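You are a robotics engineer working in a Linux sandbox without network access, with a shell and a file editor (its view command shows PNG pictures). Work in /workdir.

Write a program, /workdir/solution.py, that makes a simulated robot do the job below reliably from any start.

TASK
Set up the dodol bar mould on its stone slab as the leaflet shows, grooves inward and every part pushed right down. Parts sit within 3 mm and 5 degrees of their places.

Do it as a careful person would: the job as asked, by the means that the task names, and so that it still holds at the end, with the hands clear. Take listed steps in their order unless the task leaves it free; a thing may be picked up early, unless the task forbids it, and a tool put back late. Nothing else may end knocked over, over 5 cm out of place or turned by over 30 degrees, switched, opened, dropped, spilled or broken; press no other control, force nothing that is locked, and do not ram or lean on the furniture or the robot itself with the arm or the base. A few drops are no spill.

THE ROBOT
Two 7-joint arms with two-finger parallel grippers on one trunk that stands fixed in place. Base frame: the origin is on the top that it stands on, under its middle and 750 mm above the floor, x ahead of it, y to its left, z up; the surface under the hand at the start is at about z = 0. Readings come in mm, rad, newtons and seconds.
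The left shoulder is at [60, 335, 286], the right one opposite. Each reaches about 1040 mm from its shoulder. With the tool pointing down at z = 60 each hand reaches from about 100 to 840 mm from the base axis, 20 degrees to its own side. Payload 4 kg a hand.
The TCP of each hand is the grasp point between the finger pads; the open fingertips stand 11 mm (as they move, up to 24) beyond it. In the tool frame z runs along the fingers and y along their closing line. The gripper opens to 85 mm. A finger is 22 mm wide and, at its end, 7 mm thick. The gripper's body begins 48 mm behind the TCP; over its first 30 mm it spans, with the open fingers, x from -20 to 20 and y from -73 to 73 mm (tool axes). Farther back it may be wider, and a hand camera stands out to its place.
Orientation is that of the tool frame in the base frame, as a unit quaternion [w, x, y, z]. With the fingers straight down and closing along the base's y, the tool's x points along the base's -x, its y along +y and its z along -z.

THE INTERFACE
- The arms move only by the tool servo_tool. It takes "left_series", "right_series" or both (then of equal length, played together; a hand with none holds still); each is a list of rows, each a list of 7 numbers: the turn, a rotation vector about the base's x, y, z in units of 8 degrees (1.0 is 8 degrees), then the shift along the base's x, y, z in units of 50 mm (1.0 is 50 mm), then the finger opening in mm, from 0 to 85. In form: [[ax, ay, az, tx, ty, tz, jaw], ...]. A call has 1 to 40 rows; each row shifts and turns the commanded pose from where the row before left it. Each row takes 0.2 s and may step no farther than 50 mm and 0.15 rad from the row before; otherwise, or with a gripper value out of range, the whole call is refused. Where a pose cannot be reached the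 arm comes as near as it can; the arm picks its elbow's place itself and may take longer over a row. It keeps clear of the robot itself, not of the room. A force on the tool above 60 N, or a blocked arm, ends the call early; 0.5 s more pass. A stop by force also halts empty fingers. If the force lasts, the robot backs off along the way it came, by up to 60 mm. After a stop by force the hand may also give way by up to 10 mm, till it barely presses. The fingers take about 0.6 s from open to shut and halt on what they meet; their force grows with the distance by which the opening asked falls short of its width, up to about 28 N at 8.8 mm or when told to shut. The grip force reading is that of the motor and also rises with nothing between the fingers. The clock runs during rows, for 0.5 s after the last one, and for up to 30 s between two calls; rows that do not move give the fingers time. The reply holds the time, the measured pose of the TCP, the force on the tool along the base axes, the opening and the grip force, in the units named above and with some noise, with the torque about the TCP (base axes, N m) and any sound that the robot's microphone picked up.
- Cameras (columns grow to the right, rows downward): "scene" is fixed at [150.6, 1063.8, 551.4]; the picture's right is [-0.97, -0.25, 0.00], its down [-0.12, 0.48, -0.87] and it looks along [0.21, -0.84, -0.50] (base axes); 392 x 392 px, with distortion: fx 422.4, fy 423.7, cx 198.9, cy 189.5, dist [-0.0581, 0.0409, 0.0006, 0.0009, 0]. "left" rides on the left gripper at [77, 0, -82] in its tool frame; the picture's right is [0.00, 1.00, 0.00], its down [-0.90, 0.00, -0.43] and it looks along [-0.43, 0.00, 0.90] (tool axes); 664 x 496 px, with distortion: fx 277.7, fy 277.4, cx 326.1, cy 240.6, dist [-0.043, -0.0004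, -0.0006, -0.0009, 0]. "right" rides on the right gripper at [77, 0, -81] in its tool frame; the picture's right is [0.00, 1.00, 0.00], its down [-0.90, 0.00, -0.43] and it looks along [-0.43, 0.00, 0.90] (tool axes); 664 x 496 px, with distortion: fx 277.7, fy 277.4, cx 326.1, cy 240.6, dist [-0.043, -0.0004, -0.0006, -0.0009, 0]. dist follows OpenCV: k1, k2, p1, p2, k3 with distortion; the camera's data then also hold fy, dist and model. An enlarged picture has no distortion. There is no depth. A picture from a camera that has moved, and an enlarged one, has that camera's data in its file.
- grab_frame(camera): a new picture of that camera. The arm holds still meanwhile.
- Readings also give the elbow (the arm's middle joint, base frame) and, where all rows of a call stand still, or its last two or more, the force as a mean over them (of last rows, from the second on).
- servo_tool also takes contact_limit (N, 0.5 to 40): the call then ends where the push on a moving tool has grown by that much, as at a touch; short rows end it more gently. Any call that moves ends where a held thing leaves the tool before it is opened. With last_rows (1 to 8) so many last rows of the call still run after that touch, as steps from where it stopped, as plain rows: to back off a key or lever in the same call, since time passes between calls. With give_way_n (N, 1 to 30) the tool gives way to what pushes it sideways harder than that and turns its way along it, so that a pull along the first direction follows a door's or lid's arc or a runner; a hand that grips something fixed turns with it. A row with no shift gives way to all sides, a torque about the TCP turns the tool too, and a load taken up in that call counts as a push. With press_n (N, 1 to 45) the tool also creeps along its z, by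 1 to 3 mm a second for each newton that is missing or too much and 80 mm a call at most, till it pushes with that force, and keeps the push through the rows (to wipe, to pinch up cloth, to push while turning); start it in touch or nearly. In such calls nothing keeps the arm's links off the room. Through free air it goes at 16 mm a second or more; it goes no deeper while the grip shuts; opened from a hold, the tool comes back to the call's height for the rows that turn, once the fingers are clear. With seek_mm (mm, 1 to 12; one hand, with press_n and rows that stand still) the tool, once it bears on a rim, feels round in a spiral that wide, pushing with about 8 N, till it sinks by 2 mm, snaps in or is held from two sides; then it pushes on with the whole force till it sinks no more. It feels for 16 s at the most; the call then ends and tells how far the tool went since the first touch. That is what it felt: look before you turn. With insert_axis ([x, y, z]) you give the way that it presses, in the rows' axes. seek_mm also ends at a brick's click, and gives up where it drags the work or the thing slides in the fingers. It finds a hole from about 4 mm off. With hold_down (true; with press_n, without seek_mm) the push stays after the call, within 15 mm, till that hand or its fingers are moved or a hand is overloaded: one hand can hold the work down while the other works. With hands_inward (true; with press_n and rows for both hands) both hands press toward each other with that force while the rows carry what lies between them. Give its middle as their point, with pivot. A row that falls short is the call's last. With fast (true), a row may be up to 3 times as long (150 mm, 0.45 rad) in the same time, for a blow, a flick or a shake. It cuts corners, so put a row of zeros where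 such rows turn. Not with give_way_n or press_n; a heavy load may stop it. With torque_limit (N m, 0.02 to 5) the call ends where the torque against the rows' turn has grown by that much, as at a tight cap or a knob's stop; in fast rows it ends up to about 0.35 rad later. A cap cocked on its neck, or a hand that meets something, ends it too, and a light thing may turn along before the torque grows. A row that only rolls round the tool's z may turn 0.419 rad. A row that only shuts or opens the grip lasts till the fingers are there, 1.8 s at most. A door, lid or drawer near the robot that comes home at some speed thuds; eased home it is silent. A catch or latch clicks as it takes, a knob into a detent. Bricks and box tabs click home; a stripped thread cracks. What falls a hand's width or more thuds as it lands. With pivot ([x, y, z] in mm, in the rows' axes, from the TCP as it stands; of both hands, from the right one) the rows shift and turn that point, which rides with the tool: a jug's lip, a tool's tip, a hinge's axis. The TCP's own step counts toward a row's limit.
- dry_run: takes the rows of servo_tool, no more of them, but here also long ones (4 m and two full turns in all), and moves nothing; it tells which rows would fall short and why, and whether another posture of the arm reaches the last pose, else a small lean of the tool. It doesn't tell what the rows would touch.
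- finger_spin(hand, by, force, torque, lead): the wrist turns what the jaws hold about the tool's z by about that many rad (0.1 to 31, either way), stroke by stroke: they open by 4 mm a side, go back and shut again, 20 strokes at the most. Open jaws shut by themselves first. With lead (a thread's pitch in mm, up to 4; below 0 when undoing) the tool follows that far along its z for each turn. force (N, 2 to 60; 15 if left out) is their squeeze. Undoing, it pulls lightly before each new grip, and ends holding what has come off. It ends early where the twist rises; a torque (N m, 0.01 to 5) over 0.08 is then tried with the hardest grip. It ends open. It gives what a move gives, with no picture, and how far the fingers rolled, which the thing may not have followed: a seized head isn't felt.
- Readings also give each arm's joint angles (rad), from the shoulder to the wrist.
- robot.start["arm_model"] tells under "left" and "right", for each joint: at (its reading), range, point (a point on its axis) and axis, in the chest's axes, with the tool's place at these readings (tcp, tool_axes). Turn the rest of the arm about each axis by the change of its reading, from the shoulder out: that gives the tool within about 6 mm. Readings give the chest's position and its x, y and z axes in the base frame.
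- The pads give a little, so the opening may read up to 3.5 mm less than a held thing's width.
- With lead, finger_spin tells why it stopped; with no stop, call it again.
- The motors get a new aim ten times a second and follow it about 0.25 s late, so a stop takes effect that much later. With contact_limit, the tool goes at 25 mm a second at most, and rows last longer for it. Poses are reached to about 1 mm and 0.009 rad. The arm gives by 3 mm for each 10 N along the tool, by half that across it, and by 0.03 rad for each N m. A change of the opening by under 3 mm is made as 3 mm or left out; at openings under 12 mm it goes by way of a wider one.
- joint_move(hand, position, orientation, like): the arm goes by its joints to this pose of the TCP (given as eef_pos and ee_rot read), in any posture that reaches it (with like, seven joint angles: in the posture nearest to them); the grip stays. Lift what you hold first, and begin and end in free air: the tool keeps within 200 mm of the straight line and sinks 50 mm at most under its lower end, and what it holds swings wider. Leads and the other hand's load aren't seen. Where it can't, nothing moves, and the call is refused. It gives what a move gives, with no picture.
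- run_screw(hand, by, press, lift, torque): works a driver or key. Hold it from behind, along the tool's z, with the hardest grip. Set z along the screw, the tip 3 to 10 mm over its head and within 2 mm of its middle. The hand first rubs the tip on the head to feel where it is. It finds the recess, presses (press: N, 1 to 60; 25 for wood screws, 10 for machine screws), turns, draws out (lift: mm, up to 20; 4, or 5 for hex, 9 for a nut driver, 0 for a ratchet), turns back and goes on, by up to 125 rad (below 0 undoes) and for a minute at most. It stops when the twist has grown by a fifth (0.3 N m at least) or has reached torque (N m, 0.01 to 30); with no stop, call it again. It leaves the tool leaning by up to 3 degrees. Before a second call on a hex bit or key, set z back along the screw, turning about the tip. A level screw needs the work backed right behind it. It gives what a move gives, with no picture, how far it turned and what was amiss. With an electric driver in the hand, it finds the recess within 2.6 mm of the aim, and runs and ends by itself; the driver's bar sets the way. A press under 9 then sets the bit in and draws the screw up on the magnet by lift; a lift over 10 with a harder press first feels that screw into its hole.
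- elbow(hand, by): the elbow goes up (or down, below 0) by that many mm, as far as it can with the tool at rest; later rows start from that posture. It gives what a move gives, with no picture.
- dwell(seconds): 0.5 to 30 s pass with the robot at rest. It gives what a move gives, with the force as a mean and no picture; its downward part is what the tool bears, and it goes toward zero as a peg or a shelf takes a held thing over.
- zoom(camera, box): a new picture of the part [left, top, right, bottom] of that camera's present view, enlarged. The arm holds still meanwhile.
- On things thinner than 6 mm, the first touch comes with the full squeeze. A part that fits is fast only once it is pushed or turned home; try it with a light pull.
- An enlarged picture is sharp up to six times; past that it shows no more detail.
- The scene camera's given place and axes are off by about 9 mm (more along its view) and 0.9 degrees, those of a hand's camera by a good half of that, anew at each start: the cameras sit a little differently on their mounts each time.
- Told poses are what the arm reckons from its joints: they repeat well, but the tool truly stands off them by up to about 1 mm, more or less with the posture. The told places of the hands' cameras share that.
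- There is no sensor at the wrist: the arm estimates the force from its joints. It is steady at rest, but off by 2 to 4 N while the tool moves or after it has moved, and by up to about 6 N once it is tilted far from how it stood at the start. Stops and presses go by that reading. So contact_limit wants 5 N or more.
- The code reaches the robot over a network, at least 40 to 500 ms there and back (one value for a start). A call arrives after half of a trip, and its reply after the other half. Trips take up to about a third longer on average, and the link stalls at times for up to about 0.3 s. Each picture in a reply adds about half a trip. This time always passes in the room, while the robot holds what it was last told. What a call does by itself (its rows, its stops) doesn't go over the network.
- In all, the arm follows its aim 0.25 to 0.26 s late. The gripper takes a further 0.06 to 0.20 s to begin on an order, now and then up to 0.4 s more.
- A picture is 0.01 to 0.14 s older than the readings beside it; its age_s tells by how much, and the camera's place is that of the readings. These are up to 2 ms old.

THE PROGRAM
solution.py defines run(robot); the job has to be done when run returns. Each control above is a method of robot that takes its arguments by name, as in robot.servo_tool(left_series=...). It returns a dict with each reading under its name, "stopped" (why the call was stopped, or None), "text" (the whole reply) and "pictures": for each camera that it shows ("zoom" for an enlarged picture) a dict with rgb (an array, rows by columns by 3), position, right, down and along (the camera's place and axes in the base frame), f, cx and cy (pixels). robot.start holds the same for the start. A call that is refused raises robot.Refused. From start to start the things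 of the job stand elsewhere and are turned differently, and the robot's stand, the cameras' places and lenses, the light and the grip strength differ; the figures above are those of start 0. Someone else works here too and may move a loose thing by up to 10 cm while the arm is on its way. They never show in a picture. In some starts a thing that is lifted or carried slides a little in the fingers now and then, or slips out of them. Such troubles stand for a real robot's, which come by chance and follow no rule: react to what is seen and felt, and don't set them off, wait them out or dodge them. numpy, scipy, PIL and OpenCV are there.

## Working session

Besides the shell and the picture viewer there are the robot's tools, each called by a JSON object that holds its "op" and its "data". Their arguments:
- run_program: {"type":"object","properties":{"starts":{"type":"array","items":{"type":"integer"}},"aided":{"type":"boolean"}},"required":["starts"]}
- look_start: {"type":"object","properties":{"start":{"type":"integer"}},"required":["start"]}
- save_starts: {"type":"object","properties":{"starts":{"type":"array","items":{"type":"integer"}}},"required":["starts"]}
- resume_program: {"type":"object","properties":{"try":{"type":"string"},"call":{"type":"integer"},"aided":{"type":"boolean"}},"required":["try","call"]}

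Start 0 reads:
t: 0.0
left_eef_pos: [419.2, 522.8, 311.3]
left_ee_rot: [0.0, 0.0, 1.0, 0.0]
left_contact_force: [0.0, 0.0, 0.0]
left_wrist_torque: [0.0, 0.0, 0.0]
left_gripper_width: 85.1
left_finger_force: 0.1
left_joint angles: [-0.086, 0.257, 0.538, 1.576, -0.134, 1.346, -2.503]
left_elbow: [168.9, 346.0, 692.0]
right_eef_pos: [376.1, 7.2, 337.4]
right_ee_rot: [0.001, 0.001, 1.0, 0.001]
right_contact_force: [0.0, 0.0, 0.0]
right_wrist_torque: [0.0, 0.0, 0.0]
right_gripper_width: 85.1
right_finger_force: 0.0
right_joint angles: [0.813, 0.361, -0.003, 1.312, 0.0, 1.466, 2.325]
right_elbow: [165.9, -224.8, 678.8]
chest position: [-0.0, -0.1, 285.8]
chest axes: [[1.0, 0.0, 0.0], [0.0, 1.0, 0.0], [0.0, 0.0, 1.0]]
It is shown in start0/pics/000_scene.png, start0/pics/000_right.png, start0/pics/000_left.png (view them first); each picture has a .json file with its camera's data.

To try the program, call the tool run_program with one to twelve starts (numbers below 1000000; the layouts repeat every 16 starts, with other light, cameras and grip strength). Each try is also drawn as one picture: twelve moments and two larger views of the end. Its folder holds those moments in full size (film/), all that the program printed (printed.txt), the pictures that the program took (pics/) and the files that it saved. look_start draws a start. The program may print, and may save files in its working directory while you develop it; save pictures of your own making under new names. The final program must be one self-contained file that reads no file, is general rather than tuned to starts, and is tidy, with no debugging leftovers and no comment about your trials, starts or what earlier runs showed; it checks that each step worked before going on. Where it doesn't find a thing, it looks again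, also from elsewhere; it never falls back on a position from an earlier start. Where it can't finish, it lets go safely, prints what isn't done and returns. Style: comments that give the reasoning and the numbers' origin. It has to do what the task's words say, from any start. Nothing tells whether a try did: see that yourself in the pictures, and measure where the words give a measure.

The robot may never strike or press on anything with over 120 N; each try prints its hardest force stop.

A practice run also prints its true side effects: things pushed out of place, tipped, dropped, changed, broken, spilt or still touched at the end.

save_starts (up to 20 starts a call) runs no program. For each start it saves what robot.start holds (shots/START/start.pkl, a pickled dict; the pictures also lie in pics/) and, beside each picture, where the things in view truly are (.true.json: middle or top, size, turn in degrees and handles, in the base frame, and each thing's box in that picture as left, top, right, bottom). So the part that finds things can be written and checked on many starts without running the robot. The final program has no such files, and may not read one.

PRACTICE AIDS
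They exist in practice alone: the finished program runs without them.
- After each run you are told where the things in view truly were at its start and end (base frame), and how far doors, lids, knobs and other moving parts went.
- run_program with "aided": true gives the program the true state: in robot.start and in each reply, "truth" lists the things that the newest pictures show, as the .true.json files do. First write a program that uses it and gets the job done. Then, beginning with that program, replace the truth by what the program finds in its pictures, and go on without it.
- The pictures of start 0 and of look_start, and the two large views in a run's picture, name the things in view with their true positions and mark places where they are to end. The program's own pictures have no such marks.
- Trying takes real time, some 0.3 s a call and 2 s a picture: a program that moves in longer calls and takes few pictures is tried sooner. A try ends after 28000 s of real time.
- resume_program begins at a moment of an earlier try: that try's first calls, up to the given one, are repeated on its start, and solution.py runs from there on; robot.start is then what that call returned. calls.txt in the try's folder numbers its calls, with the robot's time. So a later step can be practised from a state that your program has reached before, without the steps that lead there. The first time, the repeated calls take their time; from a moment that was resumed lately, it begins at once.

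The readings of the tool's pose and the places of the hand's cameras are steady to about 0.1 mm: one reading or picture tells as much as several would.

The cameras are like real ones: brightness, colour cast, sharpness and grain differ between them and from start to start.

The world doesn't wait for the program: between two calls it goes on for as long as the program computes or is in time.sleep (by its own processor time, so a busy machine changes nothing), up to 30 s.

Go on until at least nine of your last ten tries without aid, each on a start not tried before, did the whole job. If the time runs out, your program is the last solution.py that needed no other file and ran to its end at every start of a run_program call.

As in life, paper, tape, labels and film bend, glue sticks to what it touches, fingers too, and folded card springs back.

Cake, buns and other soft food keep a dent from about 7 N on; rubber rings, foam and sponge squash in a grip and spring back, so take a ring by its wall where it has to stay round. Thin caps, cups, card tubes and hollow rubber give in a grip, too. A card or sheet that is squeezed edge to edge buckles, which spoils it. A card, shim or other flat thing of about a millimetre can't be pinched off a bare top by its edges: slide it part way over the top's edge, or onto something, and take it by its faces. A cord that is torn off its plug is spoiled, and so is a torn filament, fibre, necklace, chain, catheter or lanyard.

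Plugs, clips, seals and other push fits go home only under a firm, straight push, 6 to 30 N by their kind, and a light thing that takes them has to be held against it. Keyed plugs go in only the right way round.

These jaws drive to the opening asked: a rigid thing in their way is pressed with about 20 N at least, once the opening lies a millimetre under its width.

```bash
cd /workdir && ls -laR . | head -50 && cat start0/pics/*.json
```

```text
.:
total 16
drwxr-xr-x  4 agent agent 4096 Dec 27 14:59 .
drwxr-xr-x 22 root  root  4096 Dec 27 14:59 ..
drwxr-xr-x  2 agent agent 4096 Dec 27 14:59 pics
drwxr-xr-x  3 agent agent 4096 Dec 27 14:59 start0

./pics:
total 8
drwxr-xr-x 2 agent agent 4096 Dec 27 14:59 .
drwxr-xr-x 4 agent agent 4096 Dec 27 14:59 ..

./start0:
total 12
drwxr-xr-x 3 agent agent 4096 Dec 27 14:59 .
drwxr-xr-x 4 agent agent 4096 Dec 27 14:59 ..
drwxr-xr-x 2 agent agent 4096 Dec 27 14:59 pics

./start0/pics:
total 1084
drwxr-xr-x 2 agent agent   4096 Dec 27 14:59 .
drwxr-xr-x 3 agent agent   4096 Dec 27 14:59 ..
-rw-r--r-- 1 agent agent    269 Jan  1  1970 000_left.json
-rw-r--r-- 1 agent agent 417027 Jan  1  1970 000_left.png
-rw-r--r-- 1 agent agent    270 Jan  1  1970 000_right.json
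-rw-r--r-- 1 agent agent 442611 Jan  1  1970 000_right.png
-rw-r--r-- 1 agent agent    272 Jan  1  1970 000_scene.json
-rw-r--r-- 1 agent agent 222592 Jan  1  1970 000_scene.png
{"position": [342.4, 522.9, 392.8], "right": [-0.0001, 1.0, 0.0], "down": [0.9024, 0.0001, 0.4309], "along": [0.4309, 0.0001, -0.9024], "f": 277.7, "cx": 326.1, "cy": 240.6, "fy": 277.4, "dist": [-0.043, -0.0004, -0.0006, -0.0009, 0], "model": "radial", "age_s": 0.032}{"position": [298.4, 8.1, 419.1], "right": [0.0012, 1.0, 0.0012], "down": [0.9019, -0.0016, 0.4319], "along": [0.4319, 0.0005, -0.9019], "f": 277.7, "cx": 326.1, "cy": 240.6, "fy": 277.4, "dist": [-0.043, -0.0004, -0.0006, -0.0009, 0], "model": "radial", "age_s": 0.029}{"position": [150.6, 1063.8, 551.4], "right": [-0.969, -0.247, 0.0], "down": [-0.123, 0.4825, -0.8672], "along": [0.2142, -0.8403, -0.4979], "f": 422.4, "cx": 198.9, "cy": 189.5, "fy": 423.7, "dist": [-0.0581, 0.0409, 0.0006, 0.0009, 0], "model": "radial", "age_s": 0.086}
```

View /workdir/start0/pics/000_scene.png

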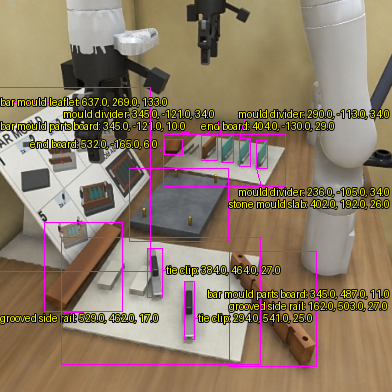

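View /workdir/start0/pics/000_right.png

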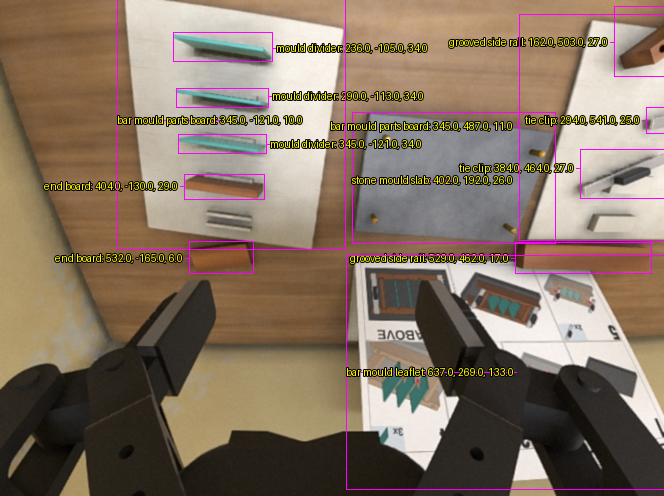

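View /workdir/start0/pics/000_left.png

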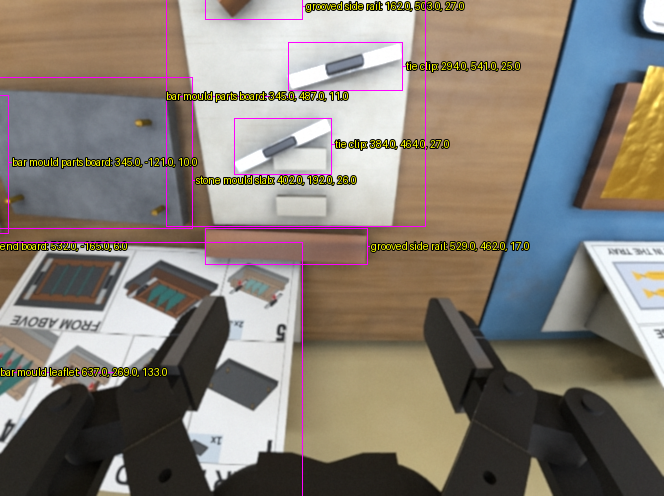

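{"op": "save_starts", "data": {"starts": [0,1,2,3,4,5,6,7,8,9,10,11,12,13,14,15]}}

```text
shots/0: start.pkl, pics/000_scene.true.json, pics/000_right.true.json, pics/000_left.true.json
shots/1: start.pkl, pics/000_scene.true.json, pics/000_right.true.json, pics/000_left.true.json
shots/2: start.pkl, pics/000_scene.true.json, pics/000_right.true.json, pics/000_left.true.json
shots/3: start.pkl, pics/000_scene.true.json, pics/000_right.true.json, pics/000_left.true.json
shots/4: start.pkl, pics/000_scene.true.json, pics/000_right.true.json, pics/000_left.true.json
shots/5: start.pkl, pics/000_scene.true.json, pics/000_right.true.json, pics/000_left.true.json
shots/6: start.pkl, pics/000_scene.true.json, pics/000_right.true.json, pics/000_left.true.json
shots/7: start.pkl, pics/000_scene.true.json, pics/000_right.true.json, pics/000_left.true.json
shots/8: start.pkl, pics/000_scene.true.json, pics/000_right.true.json, pics/000_left.true.json
shots/9: start.pkl, pics/000_scene.true.json, pics/000_right.true.json, pics/000_left.true.json
shots/10: start.pkl, pics/000_scene.true.json, pics/000_right.true.json, pics/000_left.true.json
shots/11: start.pkl, pics/000_scene.true.json, pics/000_right.true.json, pics/000_left.true.json
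shots/12: start.pkl, pics/000_scene.true.json, pics/000_right.true.json, pics/000_left.true.json
shots/13: start.pkl, pics/000_scene.true.json, pics/000_right.true.json, pics/000_left.true.json
shots/14: start.pkl, pics/000_scene.true.json, pics/000_right.true.json, pics/000_left.true.json
shots/15: start.pkl, pics/000_scene.true.json, pics/000_right.true.json, pics/000_left.true.json
```

```bash
cd /workdir && nproc && free -g && python3 -c "import numpy, scipy, cv2, PIL; print(numpy.__version__, scipy.__version__, cv2.__version__, PIL.__version__)"; python3 --version; pip list 2>/dev/null | head -50
```

```text
2
               total        used        free      shared  buff/cache   available
Mem:               3           0           3           0           0           3
Swap:              0           0           0
2.3.5 1.16.1 4.12.0 12.3.0
Python 3.13.15
```

```bash
cd /workdir && ls shots/0 shots/0/pics; cat shots/0/pics/000_scene.true.json; echo; python3 -c "
import pickle
d=pickle.load(open('shots/0/start.pkl','rb'))
for k,v in d.items():
    if k=='pictures':
        for c,p in v.items(): print(c,{a:(b.shape if hasattr(b,'shape') and a=='rgb' else b) for a,b in p.items()})
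    else: print(k,v)
"
```

```text
shots/0:
pics
start.pkl

shots/0/pics:
000_left.json
000_left.png
000_left.true.json
000_right.json
000_right.png
000_right.true.json
000_scene.json
000_scene.png
000_scene.true.json
{"time_s": 0.0, "things": [{"name": "stone mould slab", "centre": [402.0, 192.0, 26.0], "size": [260.0, 170.0, 51.0], "yaw": -94.0, "tilt": 0, "foot_top_z": [0.0, 51.0], "box": [129, 168, 228, 241]}, {"name": "grooved side rail", "centre": [162.0, 503.0, 27.0], "size": [240.0, 20.0, 42.0], "yaw": 127.0, "tilt": 4, "foot_top_z": [0.0, 54.0], "box": [229, 251, 316, 366]}, {"name": "grooved side rail", "centre": [529.0, 462.0, 17.0], "size": [240.0, 20.0, 42.0], "yaw": 88.0, "tilt": 70, "foot_top_z": [0.0, 33.0], "box": [44, 222, 122, 311]}, {"name": "end board", "centre": [404.0, -130.0, 29.0], "size": [99.0, 12.0, 42.0], "yaw": -99.0, "tilt": 0, "foot_top_z": [8.0, 50.0], "box": [201, 135, 217, 160]}, {"name": "end board", "centre": [532.0, -165.0, 6.0], "size": [99.0, 12.0, 42.0], "yaw": 98.0, "tilt": 90, "foot_top_z": [0.0, 12.0], "box": [164, 139, 182, 154]}, {"name": "mould divider", "centre": [236.0, -105.0, 34.0], "size": [99.0, 4.0, 52.0], "yaw": -99.0, "tilt": 0, "foot_top_z": [8.0, 60.0], "box": [256, 140, 267, 168]}, {"name": "mould divider", "centre": [290.0, -113.0, 34.0], "size": [99.0, 4.0, 52.0], "yaw": -99.0, "tilt": 0, "foot_top_z": [8.0, 60.0], "box": [239, 138, 250, 166]}, {"name": "mould divider", "centre": [345.0, -121.0, 34.0], "size": [99.0, 4.0, 52.0], "yaw": -99.0, "tilt": 0, "foot_top_z": [8.0, 60.0], "box": [221, 135, 233, 162]}, {"name": "tie clip", "centre": [294.0, 541.0, 25.0], "size": [132.0, 16.0, 34.0], "yaw": 105.0, "tilt": 0, "foot_top_z": [8.0, 42.0], "box": [184, 281, 194, 339]}, {"name": "tie clip", "centre": [384.0, 464.0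, 27.0], "size": [132.0, 16.0, 34.0], "yaw": -66.0, "tilt": 4, "foot_top_z": [7.0, 46.0], "box": [147, 248, 162, 297]}, {"name": "bar mould parts board", "centre": [345.0, 487.0, 11.0], "size": [270.0, 310.0, 22.0], "yaw": -90.0, "tilt": 0, "foot_top_z": [0.0, 22.0], "box": [61, 237, 260, 364]}, {"name": "bar mould parts board", "centre": [345.0, -121.0, 10.0], "size": [270.0, 310.0, 19.0], "yaw": -99.0, "tilt": 0, "foot_top_z": [0.0, 19.0], "box": [163, 134, 285, 186]}, {"name": "bar mould leaflet", "centre": [637.0, 269.0, 133.0], "size": [420.0, 193.0, 265.0], "yaw": -92.0, "tilt": 0, "foot_top_z": [0.0, 265.0], "box": [-4, 87, 150, 271]}]}
stopped None
text t: 0.0
left_eef_pos: [419.2, 522.8, 311.3]
left_ee_rot: [0.0, 0.0, 1.0, 0.0]
left_contact_force: [0.0, 0.0, 0.0]
left_wrist_torque: [0.0, 0.0, 0.0]
left_gripper_width: 85.1
left_finger_force: 0.1
left_joint angles: [-0.086, 0.257, 0.538, 1.576, -0.134, 1.346, -2.503]
left_elbow: [168.9, 346.0, 692.0]
right_eef_pos: [376.1, 7.2, 337.4]
right_ee_rot: [0.001, 0.001, 1.0, 0.001]
right_contact_force: [0.0, 0.0, 0.0]
right_wrist_torque: [0.0, 0.0, 0.0]
right_gripper_width: 85.1
right_finger_force: 0.0
right_joint angles: [0.813, 0.361, -0.003, 1.312, 0.0, 1.466, 2.325]
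right_elbow: [165.9, -224.8, 678.8]
chest position: [-0.0, -0.1, 285.8]
chest axes: [[1.0, 0.0, 0.0], [0.0, 1.0, 0.0], [0.0, 0.0, 1.0]]
t 0.0
left_eef_pos [419.2, 522.8, 311.3]
left_ee_rot [0.0, 0.0, 1.0, 0.0]
left_contact_force [0.0, 0.0, 0.0]
left_wrist_torque [0.0, 0.0, 0.0]
left_gripper_width 85.1
left_finger_force 0.1
left_joint angles [-0.086, 0.257, 0.538, 1.576, -0.134, 1.346, -2.503]
left_elbow [168.9, 346.0, 692.0]
right_eef_pos [376.1, 7.2, 337.4]
right_ee_rot [0.001, 0.001, 1.0, 0.001]
right_contact_force [0.0, 0.0, 0.0]
right_wrist_torque [0.0, 0.0, 0.0]
right_gripper_width 85.1
right_finger_force 0.0
right_joint angles [0.813, 0.361, -0.003, 1.312, 0.0, 1.466, 2.325]
right_elbow [165.9, -224.8, 678.8]
chest position [-0.0, -0.1, 285.8]
chest axes [[1.0, 0.0, 0.0], [0.0, 1.0, 0.0], [0.0, 0.0, 1.0]]
scene {'position': array([ 150.6, 1063.8,  551.4]), 'right': array([-0.969, -0.247,  0.   ]), 'down': array([-0.123 ,  0.4825, -0.8672]), 'along': array([ 0.2142, -0.8403, -0.4979]), 'f': 422.4, 'cx': 198.9, 'cy': 189.5, 'fy': 423.7, 'dist': array([-0.0581,  0.0409,  0.0006,  0.0009,  0.    ]), 'model': 'radial', 'age_s': 0.086, 'rgb': (392, 392, 3)}
right {'position': array([298.4,   8.1, 419.1]), 'right': array([0.0012, 1.    , 0.0012]), 'down': array([ 0.9019, -0.0016,  0.4319]), 'along': array([ 4.319e-01,  5.000e-04, -9.019e-01]), 'f': 277.7, 'cx': 326.1, 'cy': 240.6, 'fy': 277.4, 'dist': array([-0.043 , -0.0004, -0.0006, -0.0009,  0.    ]), 'model': 'radial', 'age_s': 0.029, 'rgb': (496, 664, 3)}
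left {'position': array([342.4, 522.9, 392.8]), 'right': array([-1.e-04,  1.e+00,  0.e+00]), 'down': array([9.024e-01, 1.000e-04, 4.309e-01]), 'along': array([ 4.309e-01,  1.000e-04, -9.024e-01]), 'f': 277.7, 'cx': 326.1, 'cy': 240.6, 'fy': 277.4, 'dist': array([-0.043 , -0.0004, -0.0006, -0.0009,  0.    ]), 'model': 'radial', 'age_s': 0.032, 'rgb': (496, 664, 3)}
arm_model {'left': {'at': [-0.08552, 0.25726, 0.53721, 1.57533, -0.13387, 1.34582, -2.5035], 'range': [[-3.05433, 3.05433], [-2.19911, 2.19911], [-3.05433, 3.05433], [0.03491, 2.53073], [-3.05433, 3.05433], [-2.04204, 2.04204], [-3.05433, 3.05433]], 'point': [[60.0, 330.0, -128.3], [59.5, 335.4, 0.0], [112.3, 346.3, 203.5], [169.3, 345.7, 406.1], [336.1, 461.5, 358.8], [419.1, 522.9, 335.2], [419.2, 522.8, 167.7]], 'axis': [[0.0, 0.0, -1.0], [-0.0854, 0.9963, 0.0], [0.2536, 0.0217, 0.9671], [-0.5665, 0.8137, 0.1303], [0.7829, 0.5808, -0.223], [-0.5957, 0.8032, 0.0001], [0.0, 0.0001, -1.0]], 'slides': [False, False, False, False, False, False, False], 'tcp': [419.2, 522.8, 25.7], 'tool_axes': [[-1.0, -0.0002, 0.0], [-0.0002, 1.0, 0.0001], [0.0, 0.0001, -1.0]]}, 'right': {'at': [0.81263, 0.36216, -0.00332, 1.31179, 0.0007, 1.4659, 2.32478], 'range': [[-3.05433, 3.05433], [-2.19911, 2.19911], [-3.05433, 3.05433], [0.03491, 2.53073], [-3.05433, 3.05433], [-2.04204, 2.04204], [-3.05433, 3.05433]], 'point': [[60.0, -330.0, -128.3], [63.9, -333.7, 0.0], [119.8, -284.0, 196.8], [166.4, -225.5, 393.5], [303.8, -70.1, 372.1], [375.9, 6.7, 361.2], [375.9, 7.1, 193.7]], 'axis': [[0.0, 0.0, 1.0], [-0.7261, 0.6876, 0.0], [-0.2436, -0.2572, -0.9351], [-0.7282, 0.6854, 0.0012], [-0.6817, -0.7244, 0.103], [-0.7282, 0.6853, 0.0004], [-0.0009, -0.0015, 1.0]], 'slides': [False, False, False, False, False, False, False], 'tcp': [376.0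, 7.3, 51.7], 'tool_axes': [[-1.0, 0.001, -0.0009], [0.001, 1.0, 0.0015], [0.0009, 0.0015, -1.0]]}}
```

```bash
cd /workdir && python3 -c "
import json,glob
for s in range(16):
    T={}
    for c in ['scene','left','right']:
        for t in json.load(open(f'shots/{s}/pics/000_{c}.true.json'))['things']:
            T[(t['name'],tuple(t['centre']))]=t
    print('---',s)
    for t in sorted(T.values(),key=lambda t:t['name']):
        print('  ',t['name'],t['centre'],t['size'],t['yaw'],t['tilt'],t['foot_top_z'], {k:v for k,v in t.items() if k not in ('name','centre','size','yaw','tilt','foot_top_z','box')} or '')
    import pickle
    d=pickle.load(open(f'shots/{s}/start.pkl','rb'))
    print('   L',d['left_eef_pos'],'R',d['right_eef_pos'],d['chest position'], d['pictures']['scene']['position'])
"
```

```text
--- 0
   bar mould leaflet [637.0, 269.0, 133.0] [420.0, 193.0, 265.0] -92.0 0 [0.0, 265.0] 
   bar mould parts board [345.0, 487.0, 11.0] [270.0, 310.0, 22.0] -90.0 0 [0.0, 22.0] 
   bar mould parts board [345.0, -121.0, 10.0] [270.0, 310.0, 19.0] -99.0 0 [0.0, 19.0] 
   end board [404.0, -130.0, 29.0] [99.0, 12.0, 42.0] -99.0 0 [8.0, 50.0] 
   end board [532.0, -165.0, 6.0] [99.0, 12.0, 42.0] 98.0 90 [0.0, 12.0] 
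   grooved side rail [162.0, 503.0, 27.0] [240.0, 20.0, 42.0] 127.0 4 [0.0, 54.0] 
   grooved side rail [529.0, 462.0, 17.0] [240.0, 20.0, 42.0] 88.0 70 [0.0, 33.0] 
   mould divider [236.0, -105.0, 34.0] [99.0, 4.0, 52.0] -99.0 0 [8.0, 60.0] 
   mould divider [290.0, -113.0, 34.0] [99.0, 4.0, 52.0] -99.0 0 [8.0, 60.0] 
   mould divider [345.0, -121.0, 34.0] [99.0, 4.0, 52.0] -99.0 0 [8.0, 60.0] 
   stone mould slab [402.0, 192.0, 26.0] [260.0, 170.0, 51.0] -94.0 0 [0.0, 51.0] 
   tie clip [294.0, 541.0, 25.0] [132.0, 16.0, 34.0] 105.0 0 [8.0, 42.0] 
   tie clip [384.0, 464.0, 27.0] [132.0, 16.0, 34.0] -66.0 4 [7.0, 46.0] 
   L [419.2, 522.8, 311.3] R [376.1, 7.2, 337.4] [-0.0, -0.1, 285.8] [ 150.6 1063.8  551.4]
--- 1
   bar mould leaflet [625.0, 2.0, 133.0] [420.0, 193.0, 265.0] -89.0 0 [0.0, 265.0] 
   bar mould parts board [350.0, -362.0, 10.0] [270.0, 310.0, 19.0] -89.0 0 [0.0, 19.0] 
   bar mould parts board [315.0, 236.0, 11.0] [270.0, 310.0, 22.0] -91.0 0 [0.0, 22.0] 
   end board [367.0, -437.0, 29.0] [99.0, 12.0, 42.0] -5.0 0 [8.0, 50.0] 
   end board [453.0, -300.0, 29.0] [99.0, 12.0, 42.0] -4.0 0 [8.0, 50.0] 
   grooved side rail [238.0, 316.0, 29.0] [240.0, 20.0, 42.0] 80.0 0 [8.0, 50.0] 
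   grooved side rail [312.0, 216.0, 29.0] [240.0, 20.0, 42.0] -101.0 0 [8.0, 50.0] 
   mould divider [240.0, -364.0, 34.0] [99.0, 4.0, 52.0] -89.0 0 [8.0, 60.0] 
   mould divider [295.0, -363.0, 34.0] [99.0, 4.0, 52.0] -89.0 0 [8.0, 60.0] 
   mould divider [350.0, -362.0, 34.0] [99.0, 4.0, 52.0] -89.0 0 [8.0, 60.0] 
   stone mould slab [396.0, -56.0, 26.0] [260.0, 170.0, 51.0] -92.0 0 [0.0, 51.0] 
   tie clip [370.0, 235.0, 27.0] [132.0, 16.0, 34.0] -91.0 0 [10.0, 44.0] 
   tie clip [442.0, 263.0, 27.0] [132.0, 16.0, 34.0] -117.0 0 [10.0, 44.0] 
   L [364.3, 94.0, 343.7] R [484.5, -246.2, 283.1] [0.0, 0.1, 285.9] [-576.2 1383.3  539.4]
--- 2
   bar mould leaflet [625.0, 22.0, 133.0] [420.0, 193.0, 265.0] -90.0 0 [0.0, 265.0] 
   bar mould parts board [345.0, -312.0, 10.0] [270.0, 310.0, 19.0] -90.0 0 [0.0, 19.0] 
   bar mould parts board [321.0, 332.0, 11.0] [270.0, 310.0, 22.0] -100.0 0 [0.0, 22.0] 
   end board [425.0, -407.0, 29.0] [99.0, 12.0, 42.0] 162.0 0 [8.0, 50.0] 
   end board [466.0, -247.0, 29.0] [99.0, 12.0, 42.0] 134.0 0 [8.0, 50.0] 
   grooved side rail [238.0, 324.0, 29.0] [240.0, 20.0, 42.0] -105.0 0 [8.0, 50.0] 
   grooved side rail [291.0, 338.0, 29.0] [240.0, 20.0, 42.0] -100.0 0 [8.0, 50.0] 
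   mould divider [290.0, -312.0, 34.0] [99.0, 4.0, 52.0] -90.0 0 [8.0, 60.0] 
   mould divider [345.0, -312.0, 34.0] [99.0, 4.0, 52.0] -90.0 0 [8.0, 60.0] 
   stone mould slab [292.0, -47.0, 26.0] [260.0, 170.0, 51.0] 14.0 0 [0.0, 51.0] 
   tie clip [392.0, 369.0, 27.0] [132.0, 16.0, 34.0] -88.0 2 [8.0, 45.0] 
   tie clip [389.0, 258.0, 25.0] [132.0, 16.0, 34.0] -177.0 0 [8.0, 42.0] 
   L [421.8, 181.9, 310.7] R [493.6, -226.3, 278.7] [0.3, -0.0, 285.8] [-69.9 866.5 386.7]
--- 3
   bar mould leaflet [630.0, -213.0, 133.0] [420.0, 193.0, 265.0] -90.0 0 [0.0, 265.0] 
   bar mould parts board [362.0, -556.0, 10.0] [270.0, 310.0, 19.0] -90.0 0 [0.0, 19.0] 
   bar mould parts board [342.0, 109.0, 11.0] [270.0, 310.0, 22.0] -99.0 0 [0.0, 22.0] 
   end board [315.0, -448.0, 29.0] [99.0, 12.0, 42.0] 174.0 0 [8.0, 50.0] 
   end board [482.0, -557.0, 29.0] [99.0, 12.0, 42.0] -90.0 0 [8.0, 50.0] 
   grooved side rail [133.0, 131.0, 26.0] [240.0, 20.0, 42.0] 118.0 3 [0.0, 52.0] 
   grooved side rail [312.0, 113.0, 29.0] [240.0, 20.0, 42.0] -99.0 0 [8.0, 50.0] 
   mould divider [252.0, -555.0, 34.0] [99.0, 4.0, 52.0] -90.0 0 [8.0, 60.0] 
   mould divider [307.0, -555.0, 34.0] [99.0, 4.0, 52.0] -90.0 0 [8.0, 60.0] 
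   mould divider [362.0, -556.0, 34.0] [99.0, 4.0, 52.0] -90.0 0 [8.0, 60.0] 
   stone mould slab [377.0, -220.0, 26.0] [260.0, 170.0, 51.0] 5.0 0 [0.0, 51.0] 
   tie clip [412.0, 169.0, 25.0] [132.0, 16.0, 34.0] -1.0 0 [8.0, 42.0] 
   tie clip [468.0, 11.0, 25.0] [132.0, 16.0, 34.0] -110.0 0 [8.0, 42.0] 
   L [541.6, -42.6, 292.3] R [368.7, -553.9, 341.2] [-0.1, -0.1, 285.7] [-542.4  746.7  509.4]
--- 4
   bar mould leaflet [641.0, -40.0, 133.0] [420.0, 193.0, 265.0] -90.0 0 [0.0, 265.0] 
   bar mould parts board [345.0, -312.0, 10.0] [270.0, 310.0, 19.0] -90.0 0 [0.0, 19.0] 
   bar mould parts board [330.0, 316.0, 11.0] [270.0, 310.0, 22.0] -94.0 0 [0.0, 22.0] 
   end board [305.0, -191.0, 29.0] [99.0, 12.0, 42.0] 164.0 0 [8.0, 50.0] 
   end board [510.0, -271.0, 21.0] [99.0, 12.0, 42.0] -88.0 0 [0.0, 42.0] 
   grooved side rail [202.0, 379.0, 29.0] [240.0, 20.0, 42.0] 105.0 0 [8.0, 50.0] 
   grooved side rail [328.0, 312.0, 29.0] [240.0, 20.0, 42.0] -88.0 0 [8.0, 50.0] 
   mould divider [235.0, -312.0, 34.0] [99.0, 4.0, 52.0] -90.0 0 [8.0, 60.0] 
   mould divider [290.0, -312.0, 34.0] [99.0, 4.0, 52.0] -90.0 0 [8.0, 60.0] 
   mould divider [345.0, -312.0, 34.0] [99.0, 4.0, 52.0] -90.0 0 [8.0, 60.0] 
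   stone mould slab [381.0, 0.0, 26.0] [260.0, 170.0, 51.0] -85.0 0 [0.0, 51.0] 
   tie clip [385.0, 312.0, 27.0] [132.0, 16.0, 34.0] -94.0 0 [10.0, 44.0] 
   tie clip [481.0, 294.0, 25.0] [132.0, 16.0, 34.0] 18.0 8 [-1.0, 50.0] 
   L [435.0, 149.8, 331.1] R [418.0, -191.7, 339.2] [0.1, 0.1, 285.8] [-148.4 1172.5  610.1]
--- 5
   bar mould leaflet [588.0, -48.0, 133.0] [420.0, 193.0, 265.0] -88.0 0 [0.0, 265.0] 
   bar mould parts board [311.0, -369.0, 10.0] [270.0, 310.0, 19.0] -90.0 0 [0.0, 19.0] 
   bar mould parts board [298.0, 257.0, 11.0] [270.0, 310.0, 22.0] -93.0 0 [0.0, 22.0] 
   end board [371.0, -369.0, 29.0] [99.0, 12.0, 42.0] -90.0 0 [8.0, 50.0] 
   end board [403.0, -312.0, 29.0] [99.0, 12.0, 42.0] -93.0 0 [8.0, 50.0] 
   grooved side rail [101.0, 235.0, 27.0] [240.0, 20.0, 42.0] -171.0 3 [0.0, 54.0] 
   grooved side rail [268.0, 259.0, 29.0] [240.0, 20.0, 42.0] -93.0 0 [8.0, 50.0] 
   mould divider [201.0, -369.0, 34.0] [99.0, 4.0, 52.0] -90.0 0 [8.0, 60.0] 
   mould divider [256.0, -369.0, 34.0] [99.0, 4.0, 52.0] -90.0 0 [8.0, 60.0] 
   mould divider [311.0, -369.0, 34.0] [99.0, 4.0, 52.0] -90.0 0 [8.0, 60.0] 
   stone mould slab [296.0, -59.0, 26.0] [260.0, 170.0, 51.0] -98.0 0 [0.0, 51.0] 
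   tie clip [353.0, 254.0, 27.0] [132.0, 16.0, 34.0] -93.0 0 [10.0, 44.0] 
   tie clip [456.0, 332.0, 21.0] [132.0, 16.0, 34.0] -3.0 4 [-1.0, 43.0] 
   L [368.5, 73.9, 343.1] R [442.1, -315.7, 311.6] [0.1, -0.1, 285.8] [-298.8 -562.7  656.1]
--- 6
   bar mould leaflet [634.0, -224.0, 133.0] [420.0, 193.0, 265.0] -89.0 0 [0.0, 265.0] 
   bar mould parts board [337.0, 146.0, 11.0] [270.0, 310.0, 22.0] -78.0 0 [0.0, 22.0] 
   bar mould parts board [348.0, -522.0, 10.0] [270.0, 310.0, 19.0] -94.0 0 [0.0, 19.0] 
   end board [384.0, -623.0, 29.0] [99.0, 12.0, 42.0] 150.0 0 [8.0, 50.0] 
   end board [468.0, -530.0, 29.0] [99.0, 12.0, 42.0] -94.0 0 [8.0, 50.0] 
   grooved side rail [143.0, 87.0, 26.0] [240.0, 20.0, 42.0] -128.0 3 [0.0, 53.0] 
   grooved side rail [329.0, 106.0, 29.0] [240.0, 20.0, 42.0] 87.0 0 [8.0, 50.0] 
   mould divider [238.0, -515.0, 34.0] [99.0, 4.0, 52.0] -94.0 0 [8.0, 60.0] 
   mould divider [293.0, -518.0, 34.0] [99.0, 4.0, 52.0] -94.0 0 [8.0, 60.0] 
   mould divider [348.0, -522.0, 34.0] [99.0, 4.0, 52.0] -94.0 0 [8.0, 60.0] 
   stone mould slab [358.0, -240.0, 26.0] [260.0, 170.0, 51.0] -173.0 0 [0.0, 51.0] 
   tie clip [390.0, 157.0, 27.0] [132.0, 16.0, 34.0] -78.0 0 [10.0, 44.0] 
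   tie clip [493.0, 192.0, 21.0] [132.0, 16.0, 34.0] 119.0 4 [-1.0, 43.0] 
   L [374.2, -40.0, 261.1] R [429.3, -469.1, 348.1] [0.0, 0.1, 285.8] [-223.9 -712.5  795.4]
--- 7
   bar mould leaflet [639.0, -154.0, 133.0] [420.0, 193.0, 265.0] -91.0 0 [0.0, 265.0] 
   bar mould parts board [346.0, -447.0, 10.0] [270.0, 310.0, 19.0] -89.0 0 [0.0, 19.0] 
   bar mould parts board [330.0, 230.0, 11.0] [270.0, 310.0, 22.0] -88.0 0 [0.0, 22.0] 
   end board [415.0, -530.0, 29.0] [99.0, 12.0, 42.0] -95.0 0 [8.0, 50.0] 
   end board [454.0, -377.0, 29.0] [99.0, 12.0, 42.0] -103.0 0 [8.0, 50.0] 
   grooved side rail [155.0, 140.0, 27.0] [240.0, 20.0, 42.0] -119.0 5 [0.0, 54.0] 
   grooved side rail [300.0, 229.0, 29.0] [240.0, 20.0, 42.0] -88.0 0 [8.0, 50.0] 
   mould divider [236.0, -449.0, 34.0] [99.0, 4.0, 52.0] -89.0 0 [8.0, 60.0] 
   mould divider [291.0, -448.0, 34.0] [99.0, 4.0, 52.0] -89.0 0 [8.0, 60.0] 
   mould divider [346.0, -447.0, 34.0] [99.0, 4.0, 52.0] -89.0 0 [8.0, 60.0] 
   stone mould slab [378.0, -105.0, 26.0] [260.0, 170.0, 51.0] -92.0 0 [0.0, 51.0] 
   tie clip [444.0, 170.0, 21.0] [132.0, 16.0, 34.0] 20.0 4 [-1.0, 43.0] 
   tie clip [476.0, 254.0, 25.0] [132.0, 16.0, 34.0] 160.0 9 [-2.0, 52.0] 
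   L [542.1, 32.0, 330.1] R [410.3, -356.7, 333.8] [-0.0, -0.2, 285.7] [-710.7 1800.1  551.9]
--- 8
   bar mould leaflet [626.0, -12.0, 133.0] [420.0, 193.0, 265.0] -88.0 0 [0.0, 265.0] 
   bar mould parts board [307.0, 290.0, 11.0] [270.0, 310.0, 22.0] -98.0 0 [0.0, 22.0] 
   bar mould parts board [349.0, -404.0, 10.0] [270.0, 310.0, 19.0] -93.0 0 [0.0, 19.0] 
   end board [388.0, -336.0, 29.0] [99.0, 12.0, 42.0] 74.0 0 [8.0, 50.0] 
   end board [330.0, -279.0, 29.0] [99.0, 12.0, 42.0] -112.0 0 [8.0, 50.0] 
   grooved side rail [201.0, 243.0, 29.0] [240.0, 20.0, 42.0] 80.0 0 [8.0, 50.0] 
   grooved side rail [290.0, 270.0, 29.0] [240.0, 20.0, 42.0] -92.0 0 [8.0, 50.0] 
   mould divider [239.0, -399.0, 34.0] [99.0, 4.0, 52.0] -93.0 0 [8.0, 60.0] 
   mould divider [294.0, -401.0, 34.0] [99.0, 4.0, 52.0] -93.0 0 [8.0, 60.0] 
   mould divider [349.0, -404.0, 34.0] [99.0, 4.0, 52.0] -93.0 0 [8.0, 60.0] 
   stone mould slab [300.0, -66.0, 26.0] [260.0, 170.0, 51.0] 9.0 0 [0.0, 51.0] 
   tie clip [361.0, 282.0, 27.0] [132.0, 16.0, 34.0] -98.0 0 [10.0, 44.0] 
   tie clip [448.0, 268.0, 26.0] [132.0, 16.0, 34.0] -19.0 9 [-1.0, 53.0] 
   L [446.2, 110.4, 264.3] R [455.8, -295.7, 349.1] [0.2, 0.0, 285.7] [-1094.2  1359.5  1064.5]
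--- 9
   bar mould leaflet [636.0, 14.0, 133.0] [420.0, 193.0, 265.0] -90.0 0 [0.0, 265.0] 
   bar mould parts board [345.0, -312.0, 10.0] [270.0, 310.0, 19.0] -90.0 0 [0.0, 19.0] 
   bar mould parts board [345.0, 300.0, 11.0] [270.0, 310.0, 22.0] -98.0 0 [0.0, 22.0] 
   end board [430.0, -400.0, 29.0] [99.0, 12.0, 42.0] -124.0 0 [8.0, 50.0] 
   end board [513.0, -261.0, 27.0] [99.0, 12.0, 42.0] 180.0 8 [0.0, 55.0] 
   grooved side rail [247.0, 351.0, 29.0] [240.0, 20.0, 42.0] -103.0 0 [8.0, 50.0] 
   grooved side rail [338.0, 327.0, 29.0] [240.0, 20.0, 42.0] -108.0 0 [8.0, 50.0] 
   mould divider [235.0, -312.0, 34.0] [99.0, 4.0, 52.0] -90.0 0 [8.0, 60.0] 
   mould divider [290.0, -312.0, 34.0] [99.0, 4.0, 52.0] -90.0 0 [8.0, 60.0] 
   mould divider [345.0, -312.0, 34.0] [99.0, 4.0, 52.0] -90.0 0 [8.0, 60.0] 
   stone mould slab [360.0, -20.0, 26.0] [260.0, 170.0, 51.0] -180.0 0 [0.0, 51.0] 
   tie clip [400.0, 293.0, 27.0] [132.0, 16.0, 34.0] -98.0 0 [10.0, 44.0] 
   tie clip [509.0, 372.0, 21.0] [132.0, 16.0, 34.0] 13.0 4 [-1.0, 43.0] 
   L [429.5, 163.9, 286.4] R [492.4, -230.4, 247.6] [0.0, 0.1, 285.8] [-1015.8  2436.3   598.3]
--- 10
   bar mould leaflet [634.0, -43.0, 133.0] [420.0, 193.0, 265.0] -92.0 0 [0.0, 265.0] 
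   bar mould parts board [345.0, -412.0, 10.0] [270.0, 310.0, 19.0] -90.0 0 [0.0, 19.0] 
   bar mould parts board [327.0, 206.0, 11.0] [270.0, 310.0, 22.0] -99.0 0 [0.0, 22.0] 
   end board [428.0, -462.0, 29.0] [99.0, 12.0, 42.0] -101.0 0 [8.0, 50.0] 
   end board [512.0, -363.0, 21.0] [99.0, 12.0, 42.0] 89.0 0 [0.0, 42.0] 
   grooved side rail [146.0, 213.0, 28.0] [240.0, 20.0, 42.0] -19.0 3 [0.0, 55.0] 
   grooved side rail [298.0, 211.0, 29.0] [240.0, 20.0, 42.0] -99.0 0 [8.0, 50.0] 
   mould divider [235.0, -412.0, 34.0] [99.0, 4.0, 52.0] -90.0 0 [8.0, 60.0] 
   mould divider [290.0, -412.0, 34.0] [99.0, 4.0, 52.0] -90.0 0 [8.0, 60.0] 
   mould divider [345.0, -412.0, 34.0] [99.0, 4.0, 52.0] -90.0 0 [8.0, 60.0] 
   stone mould slab [405.0, -109.0, 26.0] [260.0, 170.0, 51.0] -82.0 0 [0.0, 51.0] 
   tie clip [379.0, 119.0, 16.0] [132.0, 16.0, 34.0] -137.0 96 [6.0, 26.0] 
   tie clip [459.0, 281.0, 22.0] [132.0, 16.0, 34.0] 95.0 5 [-1.0, 45.0] 
   L [453.6, 75.1, 357.3] R [434.7, -326.5, 303.8] [-0.0, -0.1, 285.8] [ 53.2 793.4 365.5]
--- 11
   bar mould leaflet [636.0, -15.0, 133.0] [420.0, 193.0, 265.0] -88.0 0 [0.0, 265.0] 
   bar mould parts board [347.0, -339.0, 10.0] [270.0, 310.0, 19.0] -85.0 0 [0.0, 19.0] 
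   bar mould parts board [303.0, 292.0, 11.0] [270.0, 310.0, 22.0] -83.0 0 [0.0, 22.0] 
   end board [404.0, -430.0, 29.0] [99.0, 12.0, 42.0] -80.0 0 [8.0, 50.0] 
   end board [486.0, -399.0, 29.0] [99.0, 12.0, 42.0] 28.0 0 [8.0, 50.0] 
   grooved side rail [139.0, 236.0, 28.0] [240.0, 20.0, 42.0] 171.0 3 [0.0, 56.0] 
   grooved side rail [290.0, 289.0, 29.0] [240.0, 20.0, 42.0] -83.0 0 [8.0, 50.0] 
   mould divider [238.0, -348.0, 34.0] [99.0, 4.0, 52.0] -85.0 0 [8.0, 60.0] 
   mould divider [292.0, -343.0, 34.0] [99.0, 4.0, 52.0] -85.0 0 [8.0, 60.0] 
   mould divider [347.0, -339.0, 34.0] [99.0, 4.0, 52.0] -85.0 0 [8.0, 60.0] 
   stone mould slab [280.0, -13.0, 26.0] [260.0, 170.0, 51.0] -22.0 0 [0.0, 51.0] 
   tie clip [357.0, 299.0, 27.0] [132.0, 16.0, 34.0] -83.0 0 [10.0, 44.0] 
   tie clip [413.0, 314.0, 27.0] [132.0, 16.0, 34.0] -84.0 0 [10.0, 44.0] 
   L [449.1, 97.3, 278.2] R [490.1, -235.3, 314.0] [0.1, 0.0, 285.9] [-874.6 1015.4  815.7]
--- 12
   bar mould leaflet [588.0, -44.0, 133.0] [420.0, 193.0, 265.0] -90.0 0 [0.0, 265.0] 
   bar mould parts board [286.0, 229.0, 11.0] [270.0, 310.0, 22.0] -91.0 0 [0.0, 22.0] 
   bar mould parts board [301.0, -385.0, 10.0] [270.0, 310.0, 19.0] -89.0 0 [0.0, 19.0] 
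   end board [298.0, -307.0, 29.0] [99.0, 12.0, 42.0] -169.0 0 [8.0, 50.0] 
   end board [404.0, -460.0, 29.0] [99.0, 12.0, 42.0] -118.0 0 [8.0, 50.0] 
   grooved side rail [149.0, 199.0, 29.0] [240.0, 20.0, 42.0] -82.0 0 [8.0, 50.0] 
   grooved side rail [251.0, 241.0, 29.0] [240.0, 20.0, 42.0] -101.0 0 [8.0, 50.0] 
   mould divider [191.0, -387.0, 34.0] [99.0, 4.0, 52.0] -89.0 0 [8.0, 60.0] 
   mould divider [246.0, -386.0, 34.0] [99.0, 4.0, 52.0] -89.0 0 [8.0, 60.0] 
   mould divider [301.0, -385.0, 34.0] [99.0, 4.0, 52.0] -89.0 0 [8.0, 60.0] 
   stone mould slab [292.0, -71.0, 26.0] [260.0, 170.0, 51.0] 160.0 0 [0.0, 51.0] 
   tie clip [341.0, 229.0, 27.0] [132.0, 16.0, 34.0] -91.0 0 [10.0, 44.0] 
   tie clip [449.0, 263.0, 21.0] [132.0, 16.0, 34.0] 162.0 4 [-1.0, 43.0] 
   L [454.6, 69.9, 256.2] R [486.3, -405.5, 306.0] [-0.1, -0.2, 285.9] [-849.2 1762.5  580.9]
--- 13
   bar mould leaflet [632.0, -41.0, 133.0] [420.0, 193.0, 265.0] -91.0 0 [0.0, 265.0] 
   bar mould parts board [352.0, -322.0, 10.0] [270.0, 310.0, 19.0] -86.0 0 [0.0, 19.0] 
   bar mould parts board [333.0, 296.0, 11.0] [270.0, 310.0, 22.0] -95.0 0 [0.0, 22.0] 
   end board [472.0, -400.0, 29.0] [99.0, 12.0, 42.0] 167.0 0 [8.0, 50.0] 
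   end board [467.0, -263.0, 29.0] [99.0, 12.0, 42.0] -168.0 0 [8.0, 50.0] 
   grooved side rail [107.0, 146.0, 21.0] [240.0, 20.0, 42.0] 153.0 0 [0.0, 42.0] 
   grooved side rail [303.0, 298.0, 29.0] [240.0, 20.0, 42.0] -95.0 0 [8.0, 50.0] 
   mould divider [242.0, -330.0, 34.0] [99.0, 4.0, 52.0] -86.0 0 [8.0, 60.0] 
   mould divider [297.0, -326.0, 34.0] [99.0, 4.0, 52.0] -86.0 0 [8.0, 60.0] 
   mould divider [352.0, -322.0, 34.0] [99.0, 4.0, 52.0] -86.0 0 [8.0, 60.0] 
   stone mould slab [368.0, -11.0, 26.0] [260.0, 170.0, 51.0] -88.0 0 [0.0, 51.0] 
   tie clip [382.0, 313.0, 27.0] [132.0, 16.0, 34.0] -112.0 0 [10.0, 44.0] 
   tie clip [466.0, 286.0, 27.0] [132.0, 16.0, 34.0] -98.0 0 [10.0, 44.0] 
   L [404.5, 216.4, 317.9] R [430.1, -163.8, 270.6] [-0.1, 0.0, 285.8] [-723.9 2416.9 1208.3]
--- 14
   bar mould leaflet [637.0, -3.0, 133.0] [420.0, 193.0, 265.0] -90.0 0 [0.0, 265.0] 
   bar mould parts board [348.0, 299.0, 11.0] [270.0, 310.0, 22.0] -83.0 0 [0.0, 22.0] 
   bar mould parts board [352.0, -348.0, 10.0] [270.0, 310.0, 19.0] -91.0 0 [0.0, 19.0] 
   end board [329.0, -332.0, 29.0] [99.0, 12.0, 42.0] -92.0 0 [8.0, 50.0] 
   end board [472.0, -351.0, 29.0] [99.0, 12.0, 42.0] -91.0 0 [8.0, 50.0] 
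   grooved side rail [244.0, 287.0, 29.0] [240.0, 20.0, 42.0] -83.0 0 [8.0, 50.0] 
   grooved side rail [328.0, 311.0, 29.0] [240.0, 20.0, 42.0] 114.0 0 [8.0, 50.0] 
   mould divider [242.0, -345.0, 34.0] [99.0, 4.0, 52.0] -91.0 0 [8.0, 60.0] 
   mould divider [297.0, -347.0, 34.0] [99.0, 4.0, 52.0] -91.0 0 [8.0, 60.0] 
   mould divider [352.0, -348.0, 34.0] [99.0, 4.0, 52.0] -91.0 0 [8.0, 60.0] 
   stone mould slab [304.0, -11.0, 26.0] [260.0, 170.0, 51.0] 94.0 0 [0.0, 51.0] 
   tie clip [403.0, 305.0, 27.0] [132.0, 16.0, 34.0] -83.0 0 [10.0, 44.0] 
   tie clip [467.0, 312.0, 27.0] [132.0, 16.0, 34.0] -83.0 0 [10.0, 44.0] 
   L [438.1, 140.4, 282.4] R [500.9, -209.6, 291.0] [0.1, 0.0, 285.9] [-1101.6  2167.   1221.2]
--- 15
   bar mould leaflet [627.0, 113.0, 133.0] [420.0, 193.0, 265.0] -91.0 0 [0.0, 265.0] 
   bar mould parts board [345.0, -212.0, 10.0] [270.0, 310.0, 19.0] -90.0 0 [0.0, 19.0] 
   bar mould parts board [347.0, 395.0, 11.0] [270.0, 310.0, 22.0] -94.0 0 [0.0, 22.0] 
   end board [405.0, -212.0, 29.0] [99.0, 12.0, 42.0] -90.0 0 [8.0, 50.0] 
   end board [395.0, -303.0, 29.0] [99.0, 12.0, 42.0] 14.0 0 [8.0, 50.0] 
   grooved side rail [190.0, 518.0, 28.0] [240.0, 20.0, 42.0] -126.0 6 [0.0, 56.0] 
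   grooved side rail [317.0, 398.0, 29.0] [240.0, 20.0, 42.0] -94.0 0 [8.0, 50.0] 
   mould divider [235.0, -212.0, 34.0] [99.0, 4.0, 52.0] -90.0 0 [8.0, 60.0] 
   mould divider [290.0, -212.0, 34.0] [99.0, 4.0, 52.0] -90.0 0 [8.0, 60.0] 
   mould divider [345.0, -212.0, 34.0] [99.0, 4.0, 52.0] -90.0 0 [8.0, 60.0] 
   stone mould slab [336.0, 94.0, 26.0] [260.0, 170.0, 51.0] -97.0 0 [0.0, 51.0] 
   tie clip [406.0, 488.0, 22.0] [132.0, 16.0, 34.0] 83.0 5 [-1.0, 44.0] 
   tie clip [364.0, 442.0, 25.0] [132.0, 16.0, 34.0] 88.0 0 [8.0, 42.0] 
   L [410.7, 356.6, 344.9] R [448.8, -101.0, 275.6] [-0.0, 0.1, 285.7] [-151.5  980.2  393.3]
```

```bash
cd /workdir && mkdir -p tmp && python3 -c "
import cv2,numpy as np
for g in range(4):
    rows=[]
    for s in range(4*g,4*g+4):
        ims=[cv2.imread(f'shots/{s}/pics/000_{c}.png') for c in ['right','left','scene']]
        ims[2]=cv2.resize(ims[2],(496,496))
        rows.append(np.hstack(ims))
    cv2.imwrite(f'tmp/m{g}.png',np.vstack(rows))
"
```

```text
(no output)
```

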